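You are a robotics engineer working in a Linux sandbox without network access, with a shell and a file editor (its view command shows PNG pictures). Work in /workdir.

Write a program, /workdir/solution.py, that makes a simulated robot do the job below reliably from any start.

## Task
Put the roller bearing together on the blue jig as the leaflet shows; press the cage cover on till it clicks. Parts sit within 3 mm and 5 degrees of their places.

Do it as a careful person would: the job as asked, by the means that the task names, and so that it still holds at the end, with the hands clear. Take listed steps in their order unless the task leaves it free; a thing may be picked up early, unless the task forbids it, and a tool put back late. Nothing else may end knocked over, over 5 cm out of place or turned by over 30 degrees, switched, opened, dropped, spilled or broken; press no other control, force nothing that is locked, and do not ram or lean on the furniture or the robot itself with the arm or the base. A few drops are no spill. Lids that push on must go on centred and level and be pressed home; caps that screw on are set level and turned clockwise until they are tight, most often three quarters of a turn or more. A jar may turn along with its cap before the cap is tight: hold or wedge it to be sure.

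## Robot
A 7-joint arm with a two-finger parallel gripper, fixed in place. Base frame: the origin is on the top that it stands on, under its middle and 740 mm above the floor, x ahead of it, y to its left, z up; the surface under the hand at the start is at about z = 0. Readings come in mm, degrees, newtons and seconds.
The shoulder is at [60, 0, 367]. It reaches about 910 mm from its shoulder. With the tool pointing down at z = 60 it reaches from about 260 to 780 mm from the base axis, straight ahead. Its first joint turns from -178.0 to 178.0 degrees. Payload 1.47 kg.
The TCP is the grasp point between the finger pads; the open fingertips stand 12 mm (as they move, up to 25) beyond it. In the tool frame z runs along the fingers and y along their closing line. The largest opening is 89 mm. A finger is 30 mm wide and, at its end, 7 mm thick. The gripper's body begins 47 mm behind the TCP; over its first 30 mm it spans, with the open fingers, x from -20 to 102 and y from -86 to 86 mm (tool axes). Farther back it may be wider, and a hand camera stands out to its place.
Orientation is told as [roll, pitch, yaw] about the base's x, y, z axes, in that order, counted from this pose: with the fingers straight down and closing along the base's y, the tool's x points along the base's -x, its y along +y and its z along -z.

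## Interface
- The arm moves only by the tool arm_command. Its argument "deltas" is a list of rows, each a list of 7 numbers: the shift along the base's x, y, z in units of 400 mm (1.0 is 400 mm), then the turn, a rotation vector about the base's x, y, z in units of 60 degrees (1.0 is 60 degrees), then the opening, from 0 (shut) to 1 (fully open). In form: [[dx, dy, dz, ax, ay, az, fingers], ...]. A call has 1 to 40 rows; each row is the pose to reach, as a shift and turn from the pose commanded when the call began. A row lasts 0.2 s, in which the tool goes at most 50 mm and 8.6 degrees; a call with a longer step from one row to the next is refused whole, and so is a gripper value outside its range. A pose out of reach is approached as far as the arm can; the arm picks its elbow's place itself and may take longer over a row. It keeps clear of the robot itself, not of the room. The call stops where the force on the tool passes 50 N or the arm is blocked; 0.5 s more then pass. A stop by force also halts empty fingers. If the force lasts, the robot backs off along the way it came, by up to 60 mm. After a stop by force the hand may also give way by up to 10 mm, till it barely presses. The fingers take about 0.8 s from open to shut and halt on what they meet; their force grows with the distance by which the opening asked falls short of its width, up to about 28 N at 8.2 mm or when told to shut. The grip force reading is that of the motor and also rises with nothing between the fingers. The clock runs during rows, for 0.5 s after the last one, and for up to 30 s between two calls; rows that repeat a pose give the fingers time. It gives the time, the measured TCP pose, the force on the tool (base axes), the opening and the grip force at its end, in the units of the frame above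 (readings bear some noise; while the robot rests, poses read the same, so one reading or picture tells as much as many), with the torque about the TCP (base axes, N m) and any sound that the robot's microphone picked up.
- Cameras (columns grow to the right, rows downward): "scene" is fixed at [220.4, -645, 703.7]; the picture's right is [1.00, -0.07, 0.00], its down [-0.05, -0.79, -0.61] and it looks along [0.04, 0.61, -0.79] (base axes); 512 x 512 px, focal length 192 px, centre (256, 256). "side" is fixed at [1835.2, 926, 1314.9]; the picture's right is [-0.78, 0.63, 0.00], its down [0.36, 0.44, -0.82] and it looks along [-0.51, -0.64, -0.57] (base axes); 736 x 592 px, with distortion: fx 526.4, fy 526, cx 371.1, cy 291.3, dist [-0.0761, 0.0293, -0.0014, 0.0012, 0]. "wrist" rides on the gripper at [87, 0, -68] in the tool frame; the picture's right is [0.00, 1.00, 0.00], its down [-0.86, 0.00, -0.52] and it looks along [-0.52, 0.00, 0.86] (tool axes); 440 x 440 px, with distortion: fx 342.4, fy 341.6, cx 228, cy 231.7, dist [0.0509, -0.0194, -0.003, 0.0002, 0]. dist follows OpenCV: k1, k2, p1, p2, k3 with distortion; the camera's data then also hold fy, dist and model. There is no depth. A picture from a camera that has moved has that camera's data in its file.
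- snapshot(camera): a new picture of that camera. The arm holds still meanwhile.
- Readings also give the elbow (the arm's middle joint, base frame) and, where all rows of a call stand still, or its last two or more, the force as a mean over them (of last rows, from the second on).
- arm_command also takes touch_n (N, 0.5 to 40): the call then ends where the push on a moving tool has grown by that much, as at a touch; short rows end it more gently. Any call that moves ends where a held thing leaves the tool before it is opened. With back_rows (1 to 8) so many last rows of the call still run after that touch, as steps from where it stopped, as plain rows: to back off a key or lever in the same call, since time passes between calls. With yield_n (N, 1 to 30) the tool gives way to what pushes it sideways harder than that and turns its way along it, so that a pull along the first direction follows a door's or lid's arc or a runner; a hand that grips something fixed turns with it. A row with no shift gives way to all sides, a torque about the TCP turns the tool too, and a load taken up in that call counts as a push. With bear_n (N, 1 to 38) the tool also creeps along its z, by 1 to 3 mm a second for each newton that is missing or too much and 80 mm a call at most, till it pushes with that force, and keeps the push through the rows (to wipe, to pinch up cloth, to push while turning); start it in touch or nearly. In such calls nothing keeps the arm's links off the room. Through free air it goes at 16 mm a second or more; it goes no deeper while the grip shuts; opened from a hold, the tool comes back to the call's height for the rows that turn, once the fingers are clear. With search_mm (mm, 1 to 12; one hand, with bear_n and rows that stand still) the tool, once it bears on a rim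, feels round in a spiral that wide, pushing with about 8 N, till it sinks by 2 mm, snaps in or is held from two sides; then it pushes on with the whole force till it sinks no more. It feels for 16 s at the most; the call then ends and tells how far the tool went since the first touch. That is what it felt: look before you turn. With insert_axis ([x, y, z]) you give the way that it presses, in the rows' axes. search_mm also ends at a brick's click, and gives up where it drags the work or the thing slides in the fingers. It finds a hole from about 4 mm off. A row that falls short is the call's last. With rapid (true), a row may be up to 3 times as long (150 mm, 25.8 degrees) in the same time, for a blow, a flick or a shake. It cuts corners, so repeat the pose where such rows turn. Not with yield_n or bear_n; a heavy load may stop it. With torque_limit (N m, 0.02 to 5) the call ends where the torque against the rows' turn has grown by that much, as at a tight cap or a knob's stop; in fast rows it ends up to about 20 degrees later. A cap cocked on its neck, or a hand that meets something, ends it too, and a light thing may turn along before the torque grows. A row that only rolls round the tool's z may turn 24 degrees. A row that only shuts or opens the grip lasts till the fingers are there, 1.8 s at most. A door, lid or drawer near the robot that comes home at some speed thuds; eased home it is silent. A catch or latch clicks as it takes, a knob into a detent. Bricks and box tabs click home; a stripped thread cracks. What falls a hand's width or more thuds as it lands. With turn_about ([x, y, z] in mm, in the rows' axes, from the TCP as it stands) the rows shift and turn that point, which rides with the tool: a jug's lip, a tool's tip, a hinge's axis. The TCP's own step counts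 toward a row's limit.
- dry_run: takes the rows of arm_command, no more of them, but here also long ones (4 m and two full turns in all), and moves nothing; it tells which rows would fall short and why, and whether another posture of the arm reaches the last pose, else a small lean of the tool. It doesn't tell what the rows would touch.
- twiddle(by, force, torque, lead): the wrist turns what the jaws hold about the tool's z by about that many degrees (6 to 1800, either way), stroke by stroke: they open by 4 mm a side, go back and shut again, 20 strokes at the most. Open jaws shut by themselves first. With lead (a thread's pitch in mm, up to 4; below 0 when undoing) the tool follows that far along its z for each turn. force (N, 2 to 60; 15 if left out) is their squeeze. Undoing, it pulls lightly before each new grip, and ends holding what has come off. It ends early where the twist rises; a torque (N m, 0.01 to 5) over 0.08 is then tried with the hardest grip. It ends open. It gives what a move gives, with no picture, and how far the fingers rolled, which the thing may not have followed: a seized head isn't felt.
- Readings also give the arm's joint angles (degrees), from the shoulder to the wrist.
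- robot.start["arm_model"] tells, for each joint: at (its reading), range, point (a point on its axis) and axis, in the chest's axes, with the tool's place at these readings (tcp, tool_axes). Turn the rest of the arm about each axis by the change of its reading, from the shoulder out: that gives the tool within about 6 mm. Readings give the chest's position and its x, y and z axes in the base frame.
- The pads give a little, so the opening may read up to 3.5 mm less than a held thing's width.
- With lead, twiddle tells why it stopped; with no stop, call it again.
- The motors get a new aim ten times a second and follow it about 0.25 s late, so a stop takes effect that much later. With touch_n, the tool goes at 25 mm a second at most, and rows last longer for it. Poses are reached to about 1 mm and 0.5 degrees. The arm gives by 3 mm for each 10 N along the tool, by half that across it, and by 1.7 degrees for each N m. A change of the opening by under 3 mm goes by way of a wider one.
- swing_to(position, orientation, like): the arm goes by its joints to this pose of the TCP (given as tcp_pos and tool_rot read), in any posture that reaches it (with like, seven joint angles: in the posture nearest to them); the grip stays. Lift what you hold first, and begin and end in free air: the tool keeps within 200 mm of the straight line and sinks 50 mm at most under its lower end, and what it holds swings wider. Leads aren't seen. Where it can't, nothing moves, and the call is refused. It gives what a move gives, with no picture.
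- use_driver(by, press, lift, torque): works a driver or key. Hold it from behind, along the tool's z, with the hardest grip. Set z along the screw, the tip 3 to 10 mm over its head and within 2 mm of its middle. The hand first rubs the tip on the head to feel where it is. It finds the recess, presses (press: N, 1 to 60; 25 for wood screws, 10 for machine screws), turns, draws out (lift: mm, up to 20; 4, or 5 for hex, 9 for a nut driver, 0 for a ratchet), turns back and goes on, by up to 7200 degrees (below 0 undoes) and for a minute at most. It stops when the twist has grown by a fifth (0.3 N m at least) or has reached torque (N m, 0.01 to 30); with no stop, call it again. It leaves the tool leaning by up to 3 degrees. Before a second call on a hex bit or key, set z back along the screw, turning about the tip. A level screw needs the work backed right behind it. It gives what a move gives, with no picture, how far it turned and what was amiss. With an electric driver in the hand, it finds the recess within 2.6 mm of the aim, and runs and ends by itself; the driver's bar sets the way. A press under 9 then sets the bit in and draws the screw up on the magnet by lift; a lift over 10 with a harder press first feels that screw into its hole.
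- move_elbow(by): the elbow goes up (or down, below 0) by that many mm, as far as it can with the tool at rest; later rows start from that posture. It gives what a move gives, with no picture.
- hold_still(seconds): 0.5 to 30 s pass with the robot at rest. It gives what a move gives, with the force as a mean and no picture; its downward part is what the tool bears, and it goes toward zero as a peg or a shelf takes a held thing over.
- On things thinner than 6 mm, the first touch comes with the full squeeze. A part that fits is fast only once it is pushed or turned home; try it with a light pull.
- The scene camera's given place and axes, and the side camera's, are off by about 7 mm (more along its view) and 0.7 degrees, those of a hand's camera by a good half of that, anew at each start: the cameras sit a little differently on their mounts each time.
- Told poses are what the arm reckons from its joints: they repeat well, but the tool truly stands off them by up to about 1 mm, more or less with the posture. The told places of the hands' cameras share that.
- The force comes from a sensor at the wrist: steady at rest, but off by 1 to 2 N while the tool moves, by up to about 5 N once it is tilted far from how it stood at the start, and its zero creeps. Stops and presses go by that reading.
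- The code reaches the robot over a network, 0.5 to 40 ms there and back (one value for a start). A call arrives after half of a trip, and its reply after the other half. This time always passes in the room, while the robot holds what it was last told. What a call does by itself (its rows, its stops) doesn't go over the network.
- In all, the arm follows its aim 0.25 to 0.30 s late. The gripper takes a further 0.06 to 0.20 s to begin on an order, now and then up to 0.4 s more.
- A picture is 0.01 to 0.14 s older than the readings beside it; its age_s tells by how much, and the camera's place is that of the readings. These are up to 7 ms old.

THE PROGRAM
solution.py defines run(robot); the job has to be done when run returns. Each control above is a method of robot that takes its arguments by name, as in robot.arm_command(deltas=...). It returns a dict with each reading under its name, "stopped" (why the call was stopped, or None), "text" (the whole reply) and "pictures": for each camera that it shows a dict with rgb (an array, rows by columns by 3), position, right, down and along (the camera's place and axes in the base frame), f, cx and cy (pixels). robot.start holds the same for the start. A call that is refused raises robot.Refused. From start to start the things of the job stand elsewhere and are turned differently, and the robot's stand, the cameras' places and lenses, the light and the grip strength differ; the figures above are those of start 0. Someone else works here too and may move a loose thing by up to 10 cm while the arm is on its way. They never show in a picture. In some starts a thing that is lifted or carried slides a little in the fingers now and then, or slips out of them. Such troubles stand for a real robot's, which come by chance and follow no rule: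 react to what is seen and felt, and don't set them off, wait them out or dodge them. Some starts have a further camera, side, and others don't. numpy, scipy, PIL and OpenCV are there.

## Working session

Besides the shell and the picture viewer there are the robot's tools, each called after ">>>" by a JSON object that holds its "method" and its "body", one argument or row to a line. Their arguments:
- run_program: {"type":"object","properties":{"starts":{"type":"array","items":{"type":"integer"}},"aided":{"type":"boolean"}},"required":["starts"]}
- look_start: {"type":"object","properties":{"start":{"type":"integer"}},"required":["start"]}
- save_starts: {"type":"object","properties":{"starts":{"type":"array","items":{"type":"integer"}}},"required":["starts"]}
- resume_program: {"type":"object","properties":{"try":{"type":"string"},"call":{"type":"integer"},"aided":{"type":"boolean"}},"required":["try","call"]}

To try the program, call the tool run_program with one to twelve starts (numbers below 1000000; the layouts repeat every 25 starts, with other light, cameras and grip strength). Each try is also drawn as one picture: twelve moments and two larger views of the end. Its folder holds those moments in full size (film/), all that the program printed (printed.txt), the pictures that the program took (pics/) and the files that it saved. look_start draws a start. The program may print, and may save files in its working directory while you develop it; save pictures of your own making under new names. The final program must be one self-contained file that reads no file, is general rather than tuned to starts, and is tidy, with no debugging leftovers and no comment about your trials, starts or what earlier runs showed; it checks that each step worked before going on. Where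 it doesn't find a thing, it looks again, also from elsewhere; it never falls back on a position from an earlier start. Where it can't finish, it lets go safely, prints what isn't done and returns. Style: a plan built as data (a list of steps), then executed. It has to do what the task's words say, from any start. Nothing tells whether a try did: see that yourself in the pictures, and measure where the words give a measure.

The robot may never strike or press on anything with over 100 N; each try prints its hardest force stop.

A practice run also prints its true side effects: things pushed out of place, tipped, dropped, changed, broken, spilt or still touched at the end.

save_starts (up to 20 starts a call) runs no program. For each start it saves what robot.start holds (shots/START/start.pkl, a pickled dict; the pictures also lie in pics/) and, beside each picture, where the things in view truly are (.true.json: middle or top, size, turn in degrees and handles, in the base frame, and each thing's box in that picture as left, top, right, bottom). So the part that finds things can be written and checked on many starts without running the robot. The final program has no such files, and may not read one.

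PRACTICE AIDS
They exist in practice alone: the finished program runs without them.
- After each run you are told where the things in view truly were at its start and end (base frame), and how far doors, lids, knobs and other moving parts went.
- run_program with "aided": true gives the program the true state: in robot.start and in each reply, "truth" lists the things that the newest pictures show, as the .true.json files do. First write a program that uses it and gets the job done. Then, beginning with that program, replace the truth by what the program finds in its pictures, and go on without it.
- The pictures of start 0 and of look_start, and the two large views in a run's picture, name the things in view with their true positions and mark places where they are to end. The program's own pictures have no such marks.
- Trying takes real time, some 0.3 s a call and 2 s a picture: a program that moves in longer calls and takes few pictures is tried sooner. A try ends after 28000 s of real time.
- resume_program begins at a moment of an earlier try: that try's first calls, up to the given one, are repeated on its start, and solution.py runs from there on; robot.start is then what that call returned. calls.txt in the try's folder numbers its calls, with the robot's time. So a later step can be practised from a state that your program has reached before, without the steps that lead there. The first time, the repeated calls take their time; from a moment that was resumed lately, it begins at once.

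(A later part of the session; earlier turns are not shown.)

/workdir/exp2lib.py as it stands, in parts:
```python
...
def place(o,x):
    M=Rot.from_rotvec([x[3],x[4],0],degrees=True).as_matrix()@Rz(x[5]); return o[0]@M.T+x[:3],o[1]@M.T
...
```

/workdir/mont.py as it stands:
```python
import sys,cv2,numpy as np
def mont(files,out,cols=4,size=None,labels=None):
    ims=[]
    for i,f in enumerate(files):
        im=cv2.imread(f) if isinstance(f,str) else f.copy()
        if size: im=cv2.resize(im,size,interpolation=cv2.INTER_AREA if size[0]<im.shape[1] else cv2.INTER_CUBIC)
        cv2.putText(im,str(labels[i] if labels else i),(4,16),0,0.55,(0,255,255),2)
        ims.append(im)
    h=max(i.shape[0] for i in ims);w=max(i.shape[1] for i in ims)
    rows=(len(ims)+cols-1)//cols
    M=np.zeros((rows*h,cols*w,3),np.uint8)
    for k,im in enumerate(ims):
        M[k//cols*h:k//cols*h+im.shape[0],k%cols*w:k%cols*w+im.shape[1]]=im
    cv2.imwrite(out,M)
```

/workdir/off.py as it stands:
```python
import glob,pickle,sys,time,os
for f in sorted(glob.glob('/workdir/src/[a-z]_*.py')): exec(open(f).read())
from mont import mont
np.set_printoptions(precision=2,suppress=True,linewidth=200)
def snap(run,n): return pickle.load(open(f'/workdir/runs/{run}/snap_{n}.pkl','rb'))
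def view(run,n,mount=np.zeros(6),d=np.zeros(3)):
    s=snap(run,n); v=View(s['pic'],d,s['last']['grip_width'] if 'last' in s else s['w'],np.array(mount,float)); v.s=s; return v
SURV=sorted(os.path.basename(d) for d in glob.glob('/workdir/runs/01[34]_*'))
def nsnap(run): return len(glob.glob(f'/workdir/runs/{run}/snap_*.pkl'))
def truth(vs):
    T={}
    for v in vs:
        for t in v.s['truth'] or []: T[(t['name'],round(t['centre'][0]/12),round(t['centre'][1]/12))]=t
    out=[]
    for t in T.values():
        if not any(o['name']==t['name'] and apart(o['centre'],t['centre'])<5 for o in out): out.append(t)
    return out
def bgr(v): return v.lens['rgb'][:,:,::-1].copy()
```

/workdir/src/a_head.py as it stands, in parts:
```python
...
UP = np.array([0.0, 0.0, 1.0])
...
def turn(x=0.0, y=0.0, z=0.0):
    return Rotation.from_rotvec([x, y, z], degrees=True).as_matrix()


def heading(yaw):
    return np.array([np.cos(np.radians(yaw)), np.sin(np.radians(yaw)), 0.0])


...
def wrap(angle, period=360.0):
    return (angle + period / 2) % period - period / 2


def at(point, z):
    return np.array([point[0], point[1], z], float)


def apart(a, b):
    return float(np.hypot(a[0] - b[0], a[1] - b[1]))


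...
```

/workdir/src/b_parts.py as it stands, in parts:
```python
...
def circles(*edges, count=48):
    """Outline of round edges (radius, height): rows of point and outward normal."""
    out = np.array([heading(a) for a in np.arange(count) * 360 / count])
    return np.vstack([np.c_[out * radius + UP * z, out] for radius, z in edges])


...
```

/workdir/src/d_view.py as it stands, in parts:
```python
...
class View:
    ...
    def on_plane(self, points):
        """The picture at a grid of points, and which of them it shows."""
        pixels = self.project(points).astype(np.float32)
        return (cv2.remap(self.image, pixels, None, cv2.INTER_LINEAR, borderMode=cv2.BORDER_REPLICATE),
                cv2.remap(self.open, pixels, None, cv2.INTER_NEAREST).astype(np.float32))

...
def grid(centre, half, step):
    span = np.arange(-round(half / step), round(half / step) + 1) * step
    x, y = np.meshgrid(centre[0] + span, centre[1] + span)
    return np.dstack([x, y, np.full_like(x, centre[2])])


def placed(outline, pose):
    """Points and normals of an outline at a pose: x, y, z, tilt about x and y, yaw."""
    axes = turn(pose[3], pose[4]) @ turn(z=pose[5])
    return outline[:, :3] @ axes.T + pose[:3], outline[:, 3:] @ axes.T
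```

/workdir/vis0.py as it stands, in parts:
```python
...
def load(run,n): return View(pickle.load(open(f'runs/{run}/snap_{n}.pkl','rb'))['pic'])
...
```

View /workdir/v/a.png

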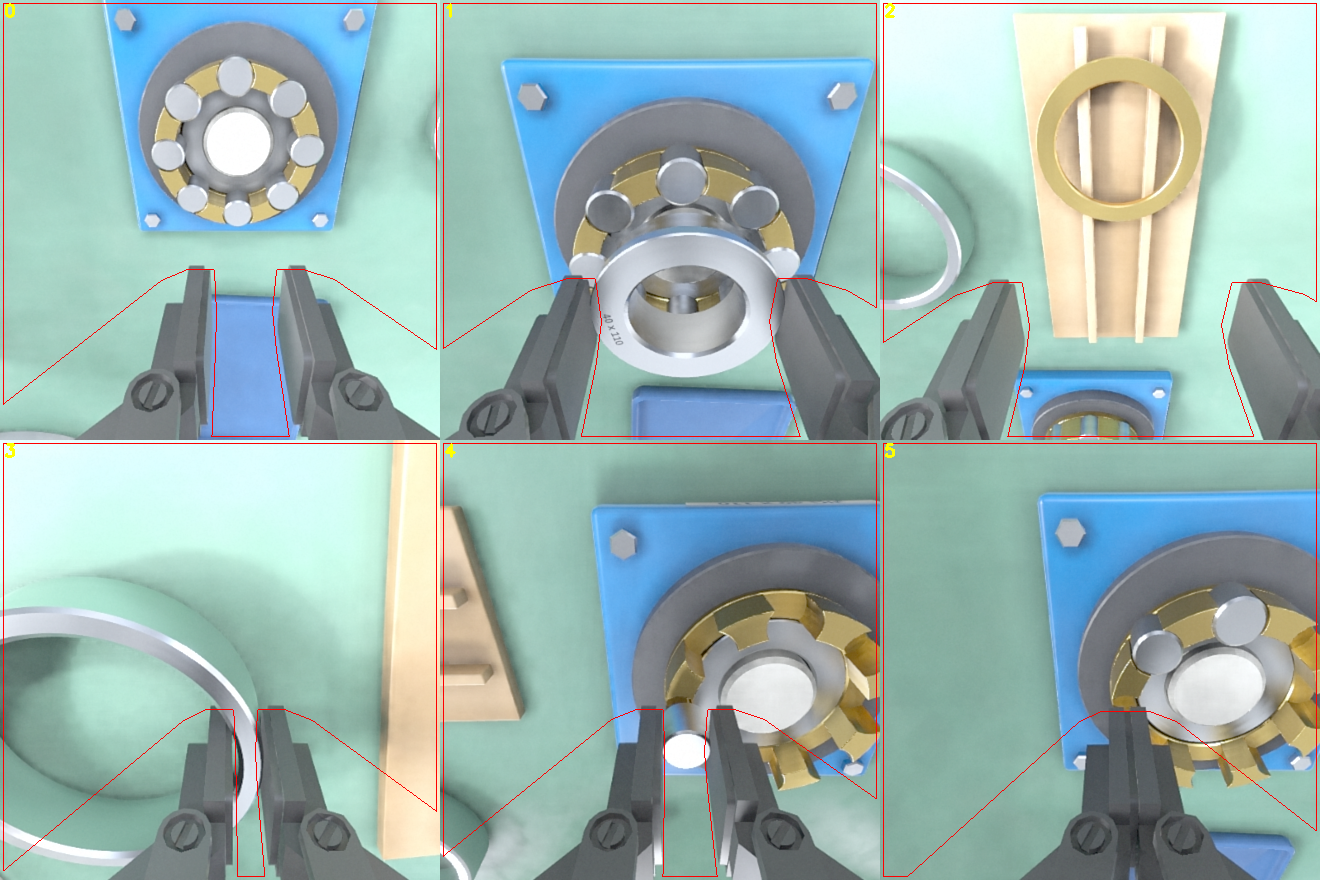

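```bash
cd /workdir; sed -i 's/^FINGER = .*/FINGER = ((-1, 11.5, 8), (12, 16, 10), (35, 17, 15), (58, 17, 30))     # back from the tip, half width, thickness/' src/c_arm.py
cat > src/e_find.py <<'E'

# --------------------------------------------------------------------------- finding things

# Colour ratios of the materials, counted from the table's, which takes out the light's cast.
TABLE, STEEL, BRASS, WOOD, BLUE = (0, 0), (0.31, 0.16), (0.51, -0.42), (0.52, -0.12), (-0.09, 0.6)


def likeness(colours, material, spread=0.11):
    return np.exp(-np.sum((colours - np.float32(material)) ** 2, -1) / (2 * spread ** 2))


class Plane:
    """A picture as it would look from straight above if all it shows lay at one height."""

    def __init__(self, view, centre, half):
        self.step = max(0.4, np.linalg.norm(view.pos - centre) / view.lens["f"])
        self.points = grid(centre, half, self.step)
        self.image, self.shown = view.on_plane(self.points)
        smooth = cv2.GaussianBlur(self.image, (0, 0), 0.7)
        dx, dy = (cv2.Sobel(smooth, cv2.CV_32F, *order, scale=1 / 8) for order in ((1, 0), (0, 1)))
        xx, yy, xy = (cv2.GaussianBlur((a * b).sum(2), (0, 0), 0.7) for a, b in ((dx, dx), (dy, dy), (dx, dy)))
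        strength = (xx + yy + 4e-4) / np.maximum(self.shown, 1e-6)
        self.edge = (xx - yy) / strength, 2 * xy / strength

    def gather(self, layer, points, weights=1.0):
        """At each place, the mean of a layer over the points laid round that place."""
        reach = int(np.abs(points[:, :2]).max() / self.step) + 2
        kernel = np.zeros((2 * reach + 1,) * 2, np.float32)
        cell, rest = np.divmod(points[:, :2] / self.step + reach, 1)
        for corner in product((0, 1), repeat=2):
            share = np.prod(np.where(corner, rest, 1 - rest), 1)
            np.add.at(kernel, tuple((cell + corner).astype(int).T[::-1]), weights * share / len(points))
        return cv2.filter2D(layer, -1, kernel, borderType=cv2.BORDER_CONSTANT)

    def mean(self, layer, points):
        return self.gather(layer * self.shown, points) / np.maximum(self.gather(self.shown, points), 0.3)

    def match(self, outline, yaw=0.0):
        """At each place, how well the picture's edges run along an outline (1 is best)."""
        points, normals = placed(outline, [0, 0, 0, 0, 0, yaw])
        double = 2 * np.arctan2(normals[:, 1], normals[:, 0])
        along = self.gather(self.edge[0], points, np.cos(double)) + self.gather(self.edge[1], points, np.sin(double))
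        return along / np.maximum(self.gather(self.shown, points), 0.8)

    def peaks(self, score, least):
        tops = (score == cv2.dilate(score, np.ones((9, 9)))) & (score > least)
        return sorted(zip(*np.nonzero(tops)), key=lambda cell: -score[cell])[:40]


@dataclass(eq=False)
class Sighting:
    pose: np.ndarray        # of the top face: x, y, z, tilt about x and y, yaw
    score: float

    @property
    def top(self):
        return self.pose[:3]


def spot_jig(view):
    """The jig's dark disc with the white post, or None."""
    plane = Plane(view, view.aim(DISC), 300)
    score = plane.match(circles((58, 0), count=120))
    light = plane.image[..., 0]
    post = plane.mean(light, circles((4, 0), (9, 0))) - plane.mean(light, circles((35, 0), (50, 0)))
    cells = plane.peaks(score * (post > 0.1), 0.5)
    return Sighting(np.r_[plane.points[cells[0]], 0, 0, 0], score[cells[0]]) if cells else None


def spot(kind, view, centre, half, table_colour):
    """Where a picture shows this kind of part with its top at the height of centre."""
    plane = Plane(view, centre, half + kind.radius + 14)
    colours = plane.image[..., 1:] - table_colour
    yaws = np.arange(0, kind.period, 5) if kind.period else [0]
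    scores = np.array([plane.match(kind.outline, yaw) for yaw in yaws])
    score = scores.max(0)
    if kind is ROLLER:
        score *= plane.mean(likeness(colours, STEEL), circles((2, 0), (5, 0))) > 0.4
        score *= plane.mean(likeness(colours, STEEL), circles((12, 0))) < 0.5
    elif kind in (FLAT, INNER):
        raised = plane.mean(likeness(colours, WOOD), circles((38, 0), (43, 0))) > 0.3
        score *= raised == (kind is FLAT and centre[2] > 14)
    return [Sighting(np.r_[plane.points[cell], 0, 0, yaws[scores[(slice(None), *cell)].argmax()]], score[cell])
            for cell in plane.peaks(score, 0.3) if apart(plane.points[cell], centre) < half * 1.42]

E
cat > t2.py <<'E'
from off import *
NAMES={FLAT:'flat steel ring',CAGE:'pronged cage',ROLLER:'bearing roller',INNER:'ribbed inner ring',COVER:'cage cover',OUTER:'large outer ring'}
t0=time.time(); R={}
for run in SURV:
    vs=[view(run,n) for n in range(1,nsnap(run)+1)]; T=truth(vs)
    js=[(spot_jig(v),v) for v in vs]; js=sorted([j for j in js if j[0]],key=lambda j:-j[0].score)
    J,v=js[0]; im,sh=v.on_plane(grid(at(J.top,0),200,4)); tc=np.median(im[sh>0],0)[1:]
    line=f'{run[-3:]} jig {J.top[:2].round()} {J.score:.2f} n{len(js)} false {[round(float(j.score),2) for j,_ in js if apart(j.top,J.top)>20]}'
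    S={}
    for k in NAMES:
        S[k.name]=[(s.pose,s.score,i) for i,v in enumerate(vs) for z in (k.rests if k is not ROLLER else (1,)) for s in spot(k,v,v.aim(z+k.height),280,tc)]
        tt=[t for t in T if t['name']==NAMES[k]]
        good=[max([s for p,s,i in S[k.name] if apart(p,t['centre'])<14 and abs(p[2]-t['foot_top_z'][1])<5],default=0) for t in tt]
        bad=[s for p,s,i in S[k.name] if all(apart(p,t['centre'])>14 or abs(p[2]-t['foot_top_z'][1])>5 for t in tt)]
        line+=f' | {k.name.split()[-2:][0][:5]} {min(good):.2f}/{max(bad,default=0):.2f}'+(f' n{len(tt)}' if k is ROLLER else '')
    R[run]=(J.pose,tc,S,T); print(line)
pickle.dump(R,open('surv.pkl','wb')); print(time.time()-t0)
E
python3 t2.py
```

```text
100 jig [500. 135.] 0.99 n10 false [0.78, 0.74, 0.72, 0.63, 0.56, 0.51] | steel 0.94/0.93 | prong 0.57/0.34 | rolle 0.85/0.87 n8 | inner 0.95/0.82 | cage 0.95/0.90 | outer 0.94/0.56
101 jig [ 452. -243.] 0.98 n6 false [0.76] | steel 0.91/0.92 | prong 0.57/0.00 | rolle 0.85/0.85 n8 | inner 0.93/0.79 | cage 0.83/0.83 | outer 0.92/0.54
102 jig [523. 116.] 0.98 n6 false [0.65, 0.61] | steel 0.94/0.93 | prong 0.57/0.00 | rolle 0.86/0.84 n8 | inner 0.94/0.79 | cage 0.91/0.90 | outer 0.94/0.67
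103 jig [402. 212.] 0.99 n8 false [0.7] | steel 0.90/0.95 | prong 0.56/0.31 | rolle 0.87/0.86 n8 | inner 0.96/0.95 | cage 0.89/0.88 | outer 0.92/0.57
104 jig [521. 179.] 0.98 n5 false [0.81, 0.51] | steel 0.89/0.90 | prong 0.65/0.30 | rolle 0.84/0.82 n8 | inner 0.93/0.84 | cage 0.91/0.85 | outer 0.93/0.53
105 jig [484. 213.] 0.98 n5 false [0.67] | steel 0.88/0.94 | prong 0.50/0.00 | rolle 0.88/0.89 n8 | inner 0.94/0.73 | cage 0.84/0.87 | outer 0.90/0.53
106 jig [451. 261.] 0.98 n5 false [] | steel 0.92/0.89 | prong 0.65/0.31 | rolle 0.86/0.84 n8 | inner 0.93/0.62 | cage 0.90/0.81 | outer 0.93/0.56
107 jig [ 502. -190.] 0.99 n6 false [0.81, 0.51] | steel 0.90/0.93 | prong 0.64/0.35 | rolle 0.85/0.83 n8 | inner 0.95/0.77 | cage 0.85/0.78 | outer 0.94/0.50
108 jig [493.  80.] 0.99 n7 false [0.79, 0.63] | steel 0.92/0.92 | prong 0.58/0.33 | rolle 0.88/0.87 n8 | inner 0.94/0.80 | cage 0.87/0.84 | outer 0.94/0.59
109 jig [265. 456.] 0.99 n8 false [0.86, 0.81, 0.72, 0.69, 0.56] | steel 0.93/0.91 | prong 0.61/0.33 | rolle 0.00/0.89 n8 | inner 0.95/0.63 | cage 0.95/0.87 | outer 0.96/0.59
110 jig [344. 220.] 0.99 n7 false [0.74, 0.58] | steel 0.88/0.90 | prong 0.63/0.32 | rolle 0.77/0.88 n8 | inner 0.93/0.72 | cage 0.85/0.83 | outer 0.91/0.55
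111 jig [563. 147.] 0.98 n5 false [0.9] | steel 0.89/0.94 | prong 0.54/0.31 | rolle 0.84/0.87 n8 | inner 0.93/0.93 | cage 0.89/0.83 | outer 0.92/0.54
112 jig [ 257. -345.] 0.99 n8 false [] | steel 0.91/0.93 | prong 0.57/0.30 | rolle 0.85/0.78 n8 | inner 0.94/0.86 | cage 0.82/0.86 | outer 0.95/0.56
113 jig [486. 149.] 0.98 n6 false [0.61] | steel 0.91/0.94 | prong 0.49/0.00 | rolle 0.86/0.82 n8 | inner 0.95/0.84 | cage 0.87/0.89 | outer 0.91/0.53
114 jig [ 434. -134.] 0.99 n7 false [] | steel 0.90/0.93 | prong 0.63/0.31 | rolle 0.87/0.83 n8 | inner 0.95/0.72 | cage 0.89/0.87 | outer 0.92/0.54
115 jig [521. 111.] 0.98 n5 false [0.67] | steel 0.94/0.94 | prong 0.56/0.31 | rolle 0.86/0.82 n8 | inner 0.95/0.78 | cage 0.89/0.88 | outer 0.93/0.50
116 jig [207. 499.] 0.98 n9 false [0.68, 0.68, 0.64, 0.63, 0.61, 0.53] | steel 0.91/0.94 | prong 0.53/0.31 | rolle 0.84/0.86 n8 | inner 0.95/0.87 | cage 0.92/0.91 | outer 0.95/0.56
117 jig [561. 148.] 0.98 n7 false [0.73, 0.57, 0.52] | steel 0.92/0.94 | prong 0.65/0.31 | rolle 0.91/0.82 n8 | inner 0.95/0.80 | cage 0.85/0.85 | outer 0.94/0.52
118 jig [427.  65.] 0.99 n8 false [0.88, 0.84, 0.82] | steel 0.94/0.91 | prong 0.57/0.32 | rolle 0.84/0.89 n8 | inner 0.95/0.77 | cage 0.93/0.84 | outer 0.95/0.56
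119 jig [520. 189.] 0.99 n4 false [0.7] | steel 0.89/0.92 | prong 0.53/0.30 | rolle 0.85/0.86 n8 | inner 0.92/0.89 | cage 0.91/0.87 | outer 0.92/0.51
120 jig [438.  65.] 0.99 n9 false [0.87, 0.85, 0.81] | steel 0.94/0.91 | prong 0.57/0.31 | rolle 0.85/0.87 n8 | inner 0.94/0.78 | cage 0.94/0.86 | outer 0.94/0.57
121 jig [ 451. -245.] 0.99 n6 false [0.86] | steel 0.90/0.91 | prong 0.53/0.32 | rolle 0.84/0.87 n8 | inner 0.94/0.71 | cage 0.81/0.79 | outer 0.92/0.53
122 jig [529. 115.] 0.99 n7 false [0.86, 0.56, 0.54] | steel 0.93/0.92 | prong 0.67/0.30 | rolle 0.88/0.84 n8 | inner 0.96/0.80 | cage 0.91/0.85 | outer 0.95/0.53
123 jig [564.  79.] 0.98 n6 false [0.58, 0.55] | steel 0.91/0.91 | prong 0.60/0.34 | rolle 0.88/0.87 n8 | inner 0.94/0.82 | cage 0.92/0.84 | outer 0.95/0.59
419.2658009529114
```

```bash
cd /workdir; cat > src/f_room.py <<'E'

# --------------------------------------------------------------------------- the room

MAP_STEP = 5.0
MAP = grid([330.0, 0.0, 0.0], 900, MAP_STEP)
BASE_PLATE = np.array([[-137.0, -128.0, 70.0], [137.0, 213.0, 100.0]])
LEAFLET_WIDTH, LEAFLET_DEPTH, LEAFLET_HEIGHT, LEAFLET_SLOPE = 420.0, 193.0, 265.0, np.tan(np.radians(30))


def map_cell(points):
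    cell = np.rint((points[..., :2] - MAP[0, 0, :2]) / MAP_STEP).astype(int).clip(0, len(MAP) - 1)
    return cell[..., 1], cell[..., 0]


def plate_gap(points):
    """How far points are from the plate that the robot stands on."""
    return np.linalg.norm(points - np.clip(points, *BASE_PLATE), axis=-1)


class Room:
    """What the overview pictures show: the bare table, and where the leaflet stands."""

    def __init__(self, views, table_colour):
        bare, seen = np.zeros((2, *MAP.shape[:2]), np.float32)
        for view in views:
            image, shown = view.on_plane(MAP)
            shown *= np.linalg.norm(MAP - view.pos, axis=2) < 700
            bare = np.maximum(bare, shown * likeness(image[..., 1:] - table_colour, TABLE))
            seen = np.maximum(seen, shown)
        self.bare = bare > 0.5
        seen *= plate_gap(MAP + UP * 85) > 30
        self.front, self.facing, self.certainty = self.find_leaflet(seen * np.where(self.bare, -1, 1))

    @staticmethod
    def find_leaflet(covered):
        """The middle of its lower edge and the way it faces: covered behind, bare in front and beside."""
        half = LEAFLET_WIDTH / 2
        patches = [(0.3, (-120, -5), (-half + 5, half - 5)), (0.2, (-20, -3), (-half + 5, half - 5)),
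                   (-0.3, (3, 20), (-half, half)),
                   (-0.1, (-40, 0), (half + 4, half + 25)), (-0.1, (-40, 0), (-half - 25, -half - 4))]
        around = grid([0, 0, 0], 280, MAP_STEP)
        best = (None, None, 0.0)
        for yaw in range(0, 360, 2):
            ahead, along = np.moveaxis(around @ turn(z=yaw), -1, 0)[:2]
            masks = [(w, (a[0] <= ahead) & (ahead <= a[1]) & (b[0] <= along) & (along <= b[1])) for w, a, b in patches]
            kernel = sum(w * mask / mask.sum() for w, mask in masks)
            score = cv2.filter2D(covered.astype(np.float32), -1, kernel, borderType=cv2.BORDER_CONSTANT)
            if score.max() > best[2]:
                best = (MAP.reshape(-1, 3)[score.argmax()], yaw, float(score.max()))
        return best

    def leaflet_gap(self, points):
        """How far points are from the leaflet's stand, at the least."""
        ahead, along, z = np.moveaxis((points - self.front) @ turn(z=self.facing), -1, 0)
        return np.max([(ahead + z * LEAFLET_SLOPE) / np.hypot(1, LEAFLET_SLOPE), -ahead - LEAFLET_DEPTH,
                       np.abs(along) - LEAFLET_WIDTH / 2, z - LEAFLET_HEIGHT], 0)

    def hides(self, view, point):
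        """Whether the leaflet or the robot's plate stands between the camera and the point."""
        ray = np.linspace(view.pos, point, 80)
        return self.leaflet_gap(ray).min() < 4 or plate_gap(ray).min() < 1

E
cat > t3.py <<'E'
from off import *
R=pickle.load(open('surv.pkl','rb')); ims=[]
NAMES={FLAT:'flat steel ring',CAGE:'pronged cage',ROLLER:'bearing roller',INNER:'ribbed inner ring',COVER:'cage cover',OUTER:'large outer ring'}
for run in SURV:
    vs=[view(run,n) for n in range(1,nsnap(run)+1)]; J,tc,S,T=R[run]; t0=time.time()
    room=Room(vs,tc); L=[t for t in T if t['name']=='leaflet'][0]; f=at(L['centre'],0)+heading(L['yaw']-90)*96.5
    e=(room.front-f)@turn(z=L['yaw']-90)
    line=f"{run[-3:]} {room.certainty:.2f} err {e[:2].round()} {wrap(room.facing-L['yaw']+90):.0f} {time.time()-t0:.1f}s"
    for k in NAMES:
        tt=[t for t in T if t['name']==NAMES[k]]
        ss=[(p,s,i) for p,s,i in S[k.name] if not room.hides(vs[i],p[:3]) and apart(p,J)>(85 if k is not ROLLER else 0) and (k is ROLLER or p[2]>15)]
        if k is ROLLER: ss=[(p,s,i) for p,s,i in ss if all(apart(p,t['centre'])>t['size'][0]/2+10 for t in T if 'ring' in t['name'] and 'rest' not in t['name'] or 'cage' in t['name']) and (apart(p,J)>95 or any(apart(p,t['centre'])<14 for t in tt))]
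        good=[max([s for p,s,i in ss if apart(p,t['centre'])<14],default=0) for t in tt]
        bad=[(s,p[:2].round().tolist()) for p,s,i in ss if all(apart(p,t['centre'])>14 for t in tt)]
        b=max(bad,default=(0,0)); line+=f' | {k.name.split()[-2:][0][:5]} {min(good):.2f}/{b[0]:.2f}'+(f'{b[1]}' if b[0]>min(good)-.2 else '')
    print(line,'gap',round(min((at(t['centre'],0)-f)@heading(L['yaw']-90) for t in T if t['name']!='leaflet')))
    im=cv2.cvtColor(room.bare.astype(np.uint8)*200,cv2.COLOR_GRAY2BGR); im[np.abs(room.leaflet_gap(MAP))<3]=(0,0,255); ims.append(im[::-1].copy())
mont(ims,'v/a.png',6,size=(300,300),labels=[r[-3:] for r in SURV])
E
python3 t3.py
```

```text
100 1.00 err [1. 2.] 0 1.5s | steel 0.94/0.58 | prong 0.57/0.34 | rolle 0.00/0.000 | inner 0.95/0.59 | cage 0.95/0.69 | outer 0.94/0.56 gap -1
101 1.00 err [-190.   -1.] -180 1.4s | steel 0.91/0.49 | prong 0.57/0.00 | rolle 0.00/0.54[549.0, 229.0] | inner 0.93/0.52 | cage 0.83/0.64[326.0, -110.0] | outer 0.92/0.48 gap 95
102 0.99 err [-2.  3.] 0 1.5s | steel 0.94/0.51 | prong 0.57/0.00 | rolle 0.00/0.51[569.0, -296.0] | inner 0.94/0.65 | cage 0.91/0.76[420.0, 218.0] | outer 0.94/0.50 gap 35
103 1.00 err [-2. -3.] -1 1.5s | steel 0.90/0.51 | prong 0.56/0.31 | rolle 0.00/0.47[295.0, 56.0] | inner 0.96/0.60 | cage 0.89/0.80[223.0, 356.0] | outer 0.92/0.55 gap 40
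104 1.00 err [-188.   -4.] -179 1.4s | steel 0.89/0.50 | prong 0.61/0.30 | rolle 0.00/0.49[64.0, 360.0] | inner 0.93/0.64 | cage 0.91/0.63 | outer 0.93/0.53 gap 78
105 1.00 err [-187.   -1.] -179 1.4s | steel 0.88/0.49 | prong 0.50/0.00 | rolle 0.00/0.46[-10.0, 367.0] | inner 0.94/0.59 | cage 0.84/0.68[292.0, 225.0] | outer 0.90/0.51 gap 62
106 0.98 err [-8.  2.] 0 1.4s | steel 0.92/0.50 | prong 0.65/0.31 | rolle 0.00/0.36[640.0, -15.0] | inner 0.93/0.62 | cage 0.90/0.81[254.0, 366.0] | outer 0.93/0.56 gap 67
107 1.00 err [-2. -0.] -1 1.5s | steel 0.90/0.45 | prong 0.64/0.35 | rolle 0.00/0.31[326.0, -22.0] | inner 0.95/0.55 | cage 0.85/0.71[380.0, -51.0] | outer 0.94/0.49 gap 65
108 0.99 err [0. 3.] 0 1.4s | steel 0.92/0.51 | prong 0.58/0.33 | rolle 0.00/0.45[501.0, 427.0] | inner 0.94/0.57 | cage 0.87/0.64 | outer 0.94/0.55 gap 86
109 0.90 err [-7. -3.] 3 1.4s | steel 0.93/0.53 | prong 0.61/0.33 | rolle 0.00/0.65[515.0, -630.0] | inner 0.95/0.63 | cage 0.95/0.65 | outer 0.96/0.59 gap 87
110 0.88 err [-195.    7.] 178 1.4s | steel 0.88/0.48 | prong 0.63/0.32 | rolle 0.00/0.38[456.0, 427.0] | inner 0.93/0.55 | cage 0.85/0.77[272.0, 354.0] | outer 0.91/0.55 gap 93
111 1.00 err [-191.    4.] -180 1.4s | steel 0.89/0.49 | prong 0.54/0.31 | rolle 0.00/0.50[330.0, 534.0] | inner 0.92/0.59 | cage 0.89/0.82[327.0, 154.0] | outer 0.92/0.54 gap 66
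112 1.00 err [ 4. -3.] 1 1.4s | steel 0.91/0.56 | prong 0.57/0.30 | rolle 0.00/0.000 | inner 0.94/0.52 | cage 0.82/0.81[373.0, -226.0] | outer 0.95/0.51 gap 15
113 1.00 err [-193.    2.] -180 1.4s | steel 0.91/0.60 | prong 0.49/0.00 | rolle 0.00/0.48[14.0, 199.0] | inner 0.95/0.60 | cage 0.87/0.61 | outer 0.91/0.53 gap 80
114 1.00 err [-3. -1.] 0 1.4s | steel 0.90/0.53 | prong 0.63/0.31 | rolle 0.00/0.48[261.0, 308.0] | inner 0.95/0.59 | cage 0.89/0.74[416.0, 59.0] | outer 0.92/0.54 gap 29
115 1.00 err [-0. -3.] 0 1.4s | steel 0.94/0.52 | prong 0.56/0.31 | rolle 0.00/0.37[602.0, -213.0] | inner 0.95/0.58 | cage 0.89/0.64 | outer 0.93/0.49 gap 80
116 0.98 err [ 6. -3.] 0 1.5s | steel 0.91/0.54 | prong 0.53/0.31 | rolle 0.00/0.36[214.0, -641.0] | inner 0.95/0.63 | cage 0.92/0.66 | outer 0.95/0.56 gap 37
117 0.98 err [5. 5.] -1 1.5s | steel 0.92/0.47 | prong 0.65/0.31 | rolle 0.00/0.46[425.0, 21.0] | inner 0.95/0.57 | cage 0.85/0.62 | outer 0.94/0.52 gap 29
118 1.00 err [3. 0.] -1 1.4s | steel 0.94/0.54 | prong 0.57/0.32 | rolle 0.00/0.40[-189.0, 133.0] | inner 0.95/0.61 | cage 0.93/0.74[665.0, 101.0] | outer 0.95/0.56 gap 26
119 0.97 err [-195.   -5.] -180 1.4s | steel 0.89/0.48 | prong 0.53/0.30 | rolle 0.00/0.44[-24.0, 222.0] | inner 0.92/0.60 | cage 0.91/0.78[401.0, 276.0] | outer 0.92/0.51 gap 68
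120 0.96 err [-5. -2.] 0 1.4s | steel 0.94/0.58 | prong 0.57/0.31 | rolle 0.00/0.44[202.0, -356.0] | inner 0.94/0.59 | cage 0.94/0.78[647.0, 64.0] | outer 0.94/0.57 gap 10
121 1.00 err [-187.    5.] -180 1.3s | steel 0.90/0.44 | prong 0.53/0.32 | rolle 0.00/0.61[162.0, -71.0] | inner 0.94/0.48 | cage 0.81/0.61[198.0, -37.0] | outer 0.92/0.53 gap 4
122 0.99 err [-1.  9.] 1 1.3s | steel 0.93/0.50 | prong 0.67/0.30 | rolle 0.00/0.44[116.0, -246.0] | inner 0.96/0.55 | cage 0.91/0.79[429.0, 190.0] | outer 0.95/0.53 gap 23
123 0.99 err [-1.  8.] -1 1.4s | steel 0.91/0.51 | prong 0.60/0.34 | rolle 0.00/0.45[421.0, -23.0] | inner 0.94/0.61 | cage 0.92/0.68 | outer 0.95/0.55 gap 92
```

View /workdir/v/a.png

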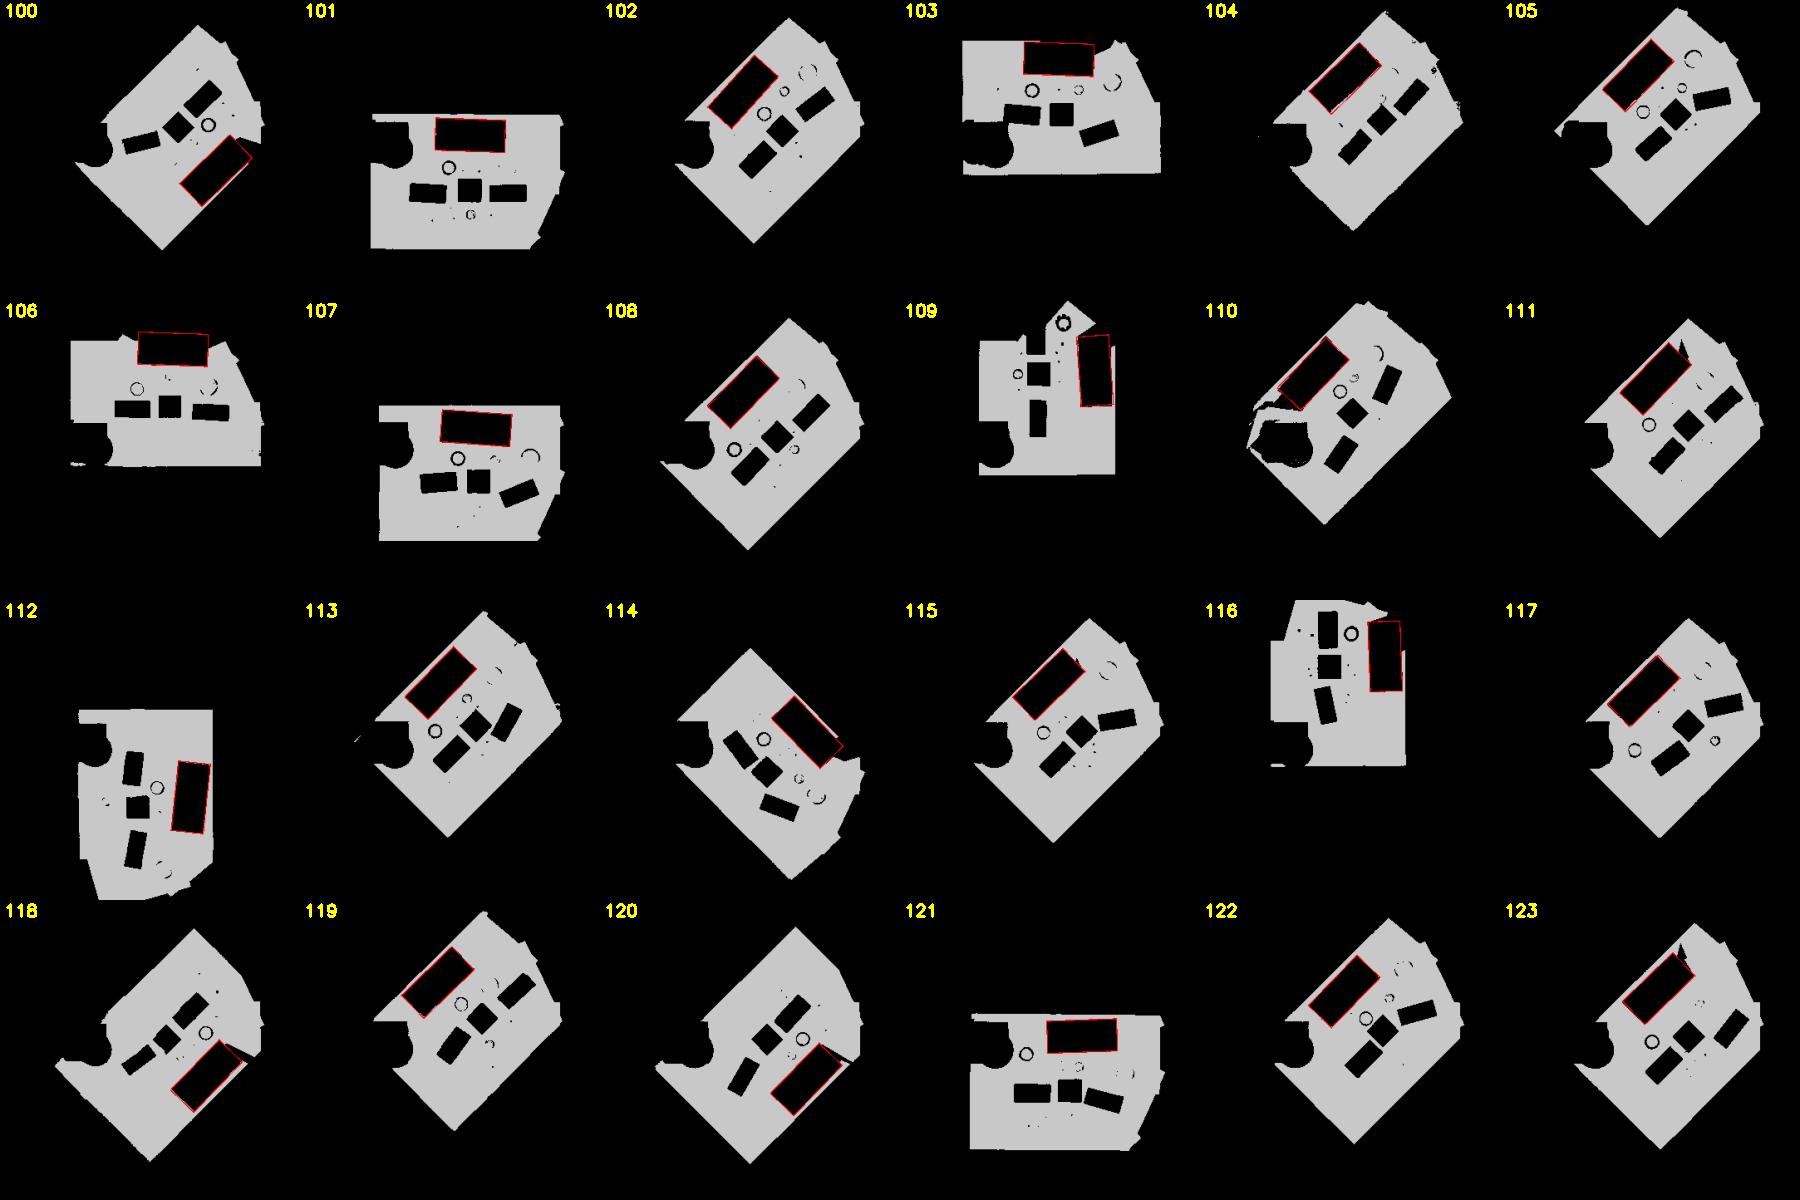

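```bash
cd /workdir; ls; ls src runs; wc -l src/*; cat src/a_head.py src/b_parts.py src/c_arm.py
```

```text
body.py
cal0.py
cal1.py
chk1.py
dim0.py
exp2lib.py
explib.py
mont.py
off.py
pics
pr.sh
runs
shots
solution.py
src
start0
summ.py
surv.pkl
sv.py
t1.py
t2.py
t3.py
tri.py
v
vis0.py
runs:
003_start1
004_start1
005_start21
006_start10
007_start1
008_start1
008_start26
009_start1
010_start1
011_start1
012_start1
013_start100
013_start101
013_start102
013_start103
013_start104
013_start105
013_start106
013_start107
013_start108
013_start109
013_start110
013_start111
014_start112
014_start113
014_start114
014_start115
014_start116
014_start117
014_start118
014_start119
014_start120
014_start121
014_start122
014_start123

src:
a_head.py
b_parts.py
c_arm.py
d_view.py
dev.py
e_find.py
f_room.py
   51 src/a_head.py
   45 src/b_parts.py
  117 src/c_arm.py
   67 src/d_view.py
   33 src/dev.py
   85 src/e_find.py
   62 src/f_room.py
  460 total
"""Assembles the roller bearing on the blue jig, in the leaflet's order.

Lengths are in mm, angles in degrees and forces in newtons, in the base frame.
"""
from dataclasses import dataclass, field
from itertools import product

import cv2
import numpy as np
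from scipy.ndimage import gaussian_filter1d, map_coordinates
from scipy.optimize import least_squares
from scipy.spatial.transform import Rotation


class Trouble(Exception):
    """Something went wrong that another attempt may put right."""


# --------------------------------------------------------------------------- geometry

UP = np.array([0.0, 0.0, 1.0])
SHOULDER = np.array([60.0, 0.0, 367.0])


def turn(x=0.0, y=0.0, z=0.0):
    return Rotation.from_rotvec([x, y, z], degrees=True).as_matrix()


def heading(yaw):
    return np.array([np.cos(np.radians(yaw)), np.sin(np.radians(yaw)), 0.0])


def bearing(vector):
    return float(np.degrees(np.arctan2(vector[1], vector[0])))


def wrap(angle, period=360.0):
    return (angle + period / 2) % period - period / 2


def at(point, z):
    return np.array([point[0], point[1], z], float)


def apart(a, b):
    return float(np.hypot(a[0] - b[0], a[1] - b[1]))


def azimuth(point):
    return bearing(point - SHOULDER)


# --------------------------------------------------------------------------- the parts

DISC = 22.0             # the jig's disc above the table
POST = 11.0             # its post above the disc
PITCH = 37.5            # radius of the pockets' circle


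def circles(*edges, count=48):
    """Outline of round edges (radius, height): rows of point and outward normal."""
    out = np.array([heading(a) for a in np.arange(count) * 360 / count])
    return np.vstack([np.c_[out * radius + UP * z, out] for radius, z in edges])


def prong_tops():
    """Outline of the cage's eight prongs, with a pocket at yaw 0."""
    rim = [np.r_[heading(a) * radius, heading(a) * side]
           for radius, side in ((43.5, 1), (33.6, -1)) for a in np.linspace(15.5, 29.5, 4)]
    pocket = [np.r_[heading(0) * PITCH + heading(a) * 9.2, -heading(a)] for a in (72, 90, 106, -72, -90, -106)]
    one = np.array(rim + pocket).reshape(-1, 3)
    return np.vstack([(one @ turn(z=45 * k).T).reshape(-1, 6) for k in range(8)])


@dataclass(frozen=True, eq=False)
class Kind:
    name: str
    outline: np.ndarray     # edges of the top face
    radius: float
    height: float
    rests: tuple            # heights of what it may lie on
    seat: float             # its top above the disc, once fitted
    held: float             # the opening that the hand reads when holding it
    opening: float          # the opening with which the hand goes down on it
    depth: float            # how far below its top the fingertips take it
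    wall: float = 0.0       # radius at which its wall is taken, if not across
    period: float = 0.0     # turn after which it looks the same, if not round


FLAT = Kind("flat steel ring", circles((32.0, 0), (20.6, 0)), 32.5, 5, (18, 0), 5, 64.8, 76, 4.2)
CAGE = Kind("pronged cage", prong_tops(), 43.5, 22, (0,), 22, 85.6, 88.8, 14, period=45)
ROLLER = Kind("roller", circles((8.2, 0), count=32), 8.75, 17, (0, 4), 22, 17.4, 30, 8)
INNER = Kind("ribbed inner ring", circles((32.0, 0), (20.6, 0)), 32.5, 22, (0,), 27, 64.4, 76, 4.2)
COVER = Kind("cage cover", circles((43.3, 0), (33.6, 0)), 43.5, 5, (18, 0), 27, 86.8, 88.8, 4.2)
OUTER = Kind("large outer ring", circles((54.4, 0), (47.6, 0)), 55, 27, (0,), 27, 10.4, 26, 13, wall=50.5)


# --------------------------------------------------------------------------- the arm

WIDEST = 88.8
CAMERA_ON_TOOL = np.array([86.5, 0.0, -67.6])
CAMERA_AXES = turn(y=-31.15) @ turn(z=90)
FINGER = ((-1, 11.5, 8), (12, 16, 10), (35, 17, 15), (58, 17, 30))     # back from the tip, half width, thickness


def tip_length(opening):
    """How far the fingertips stand beyond the TCP."""
    return float(np.interp(opening, [0, 10, 18, 30, 50, 65, 75, 86, WIDEST],
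                           [24, 24.7, 25, 24.7, 22.8, 19.9, 17.1, 13.2, 12.1]))


@dataclass
class Pose:
    """The TCP, the heading of the camera's side, and the fingers' lean toward that side."""
    pos: np.ndarray
    yaw: float
    lean: float = 0.0

    @property
    def axes(self):
        return turn(z=self.yaw) @ turn(y=-self.lean) @ np.diag([1.0, -1.0, -1.0])

    @property
    def spin(self):
        return wrap(self.yaw - azimuth(self.pos))

    def moved(self, shift):
        return Pose(self.pos + shift, self.yaw, self.lean)

    def at_height(self, z):
        return Pose(at(self.pos, z), self.yaw, self.lean)


def between(a, b, step=45.0):
    """Poses on the straight way from a to b, a row apart, within the last joint's range."""
    swing = wrap(azimuth(b.pos) - azimuth(a.pos)) + b.spin - a.spin
    shift, tilt = b.pos - a.pos, b.lean - a.lean
    count = int(max(1, np.ceil(np.linalg.norm(shift) / step), np.ceil(np.hypot(swing, tilt) / 7.5)))
    return [Pose(a.pos + shift * k, a.yaw + swing * k, a.lean + tilt * k)
            for k in np.arange(1, count + 1) / count]


class Arm:
    """Moves to absolute poses, keeping track of what was last commanded."""

    def __init__(self, robot):
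        self.robot = robot
        self.reading = robot.start
        self.opening = min(WIDEST, robot.start["grip_width"])
        self.sounds = []
        self.adopt_reading()

    @property
    def tcp(self):
        return np.array(self.reading["tcp_pos"], float)

    @property
    def tool_axes(self):
        told = Rotation.from_euler("xyz", self.reading["tool_rot"], degrees=True)
        return told.as_matrix() @ np.diag([-1.0, 1.0, -1.0])

    @property
    def width(self):
        return self.reading["grip_width"]

    def adopt_reading(self):
        self.axes = self.tool_axes
        yaw = bearing(self.axes[:, 1]) + 90
        self.pose = Pose(self.tcp, yaw, float(np.degrees(np.arcsin(self.axes[:, 2] @ heading(yaw)))))

    def rows(self, poses):
        return [[*map(float, (pose.pos - self.pose.pos) / 400),
                 *map(float, Rotation.from_matrix(pose.axes @ self.axes.T).as_rotvec(degrees=True) / 60),
                 float(self.opening / WIDEST)] for pose in poses]

    def send(self, poses, **options):
        """Runs the poses as rows; tells whether all of them were reached."""
        for first in range(0, len(poses), 20):
            part = poses[first:first + 20]
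            self.reading = self.robot.arm_command(deltas=self.rows(part), **options)
            self.sounds.append(str(self.reading.get("heard", "")))
            if self.reading["stopped"] or any("out of reach" in key for key in self.reading):
                way = part[-1].pos - self.pose.pos
                if "row's line" in str(self.reading["stopped"]) and way.any():
                    self.pose = self.pose.moved(way * (way @ (self.tcp - self.pose.pos)) / (way @ way))
                else:
                    self.adopt_reading()
                return False
            self.pose, self.axes = part[-1], part[-1].axes
        return True

    def follow(self, poses):
        if not self.send(poses + poses[-1:]):
            raise Trouble(f"the arm stopped on its way ({self.reading['stopped'] or 'out of reach'})")

    def move(self, pose, step=45.0):
        self.follow(between(self.pose, pose, step))

    def rise_to(self, z):
        if z > self.pose.pos[2]:
            self.move(self.pose.at_height(z), 20)

    def grip(self, opening):
        self.opening = float(np.clip(opening, 0, WIDEST))
        self.send([self.pose])

    def swing(self, pose):
        """Goes by the joints into the posture with the elbow up; for moves high in free air."""
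        told = Rotation.from_matrix(pose.axes @ np.diag([-1.0, 1.0, -1.0])).as_euler("xyz", degrees=True)
        self.reading = self.robot.swing_to(position=pose.pos.tolist(), orientation=told.tolist(),
                                           like=[azimuth(pose.pos), 0, 0, 120, 0, 60, -pose.spin])
        self.adopt_reading()
```

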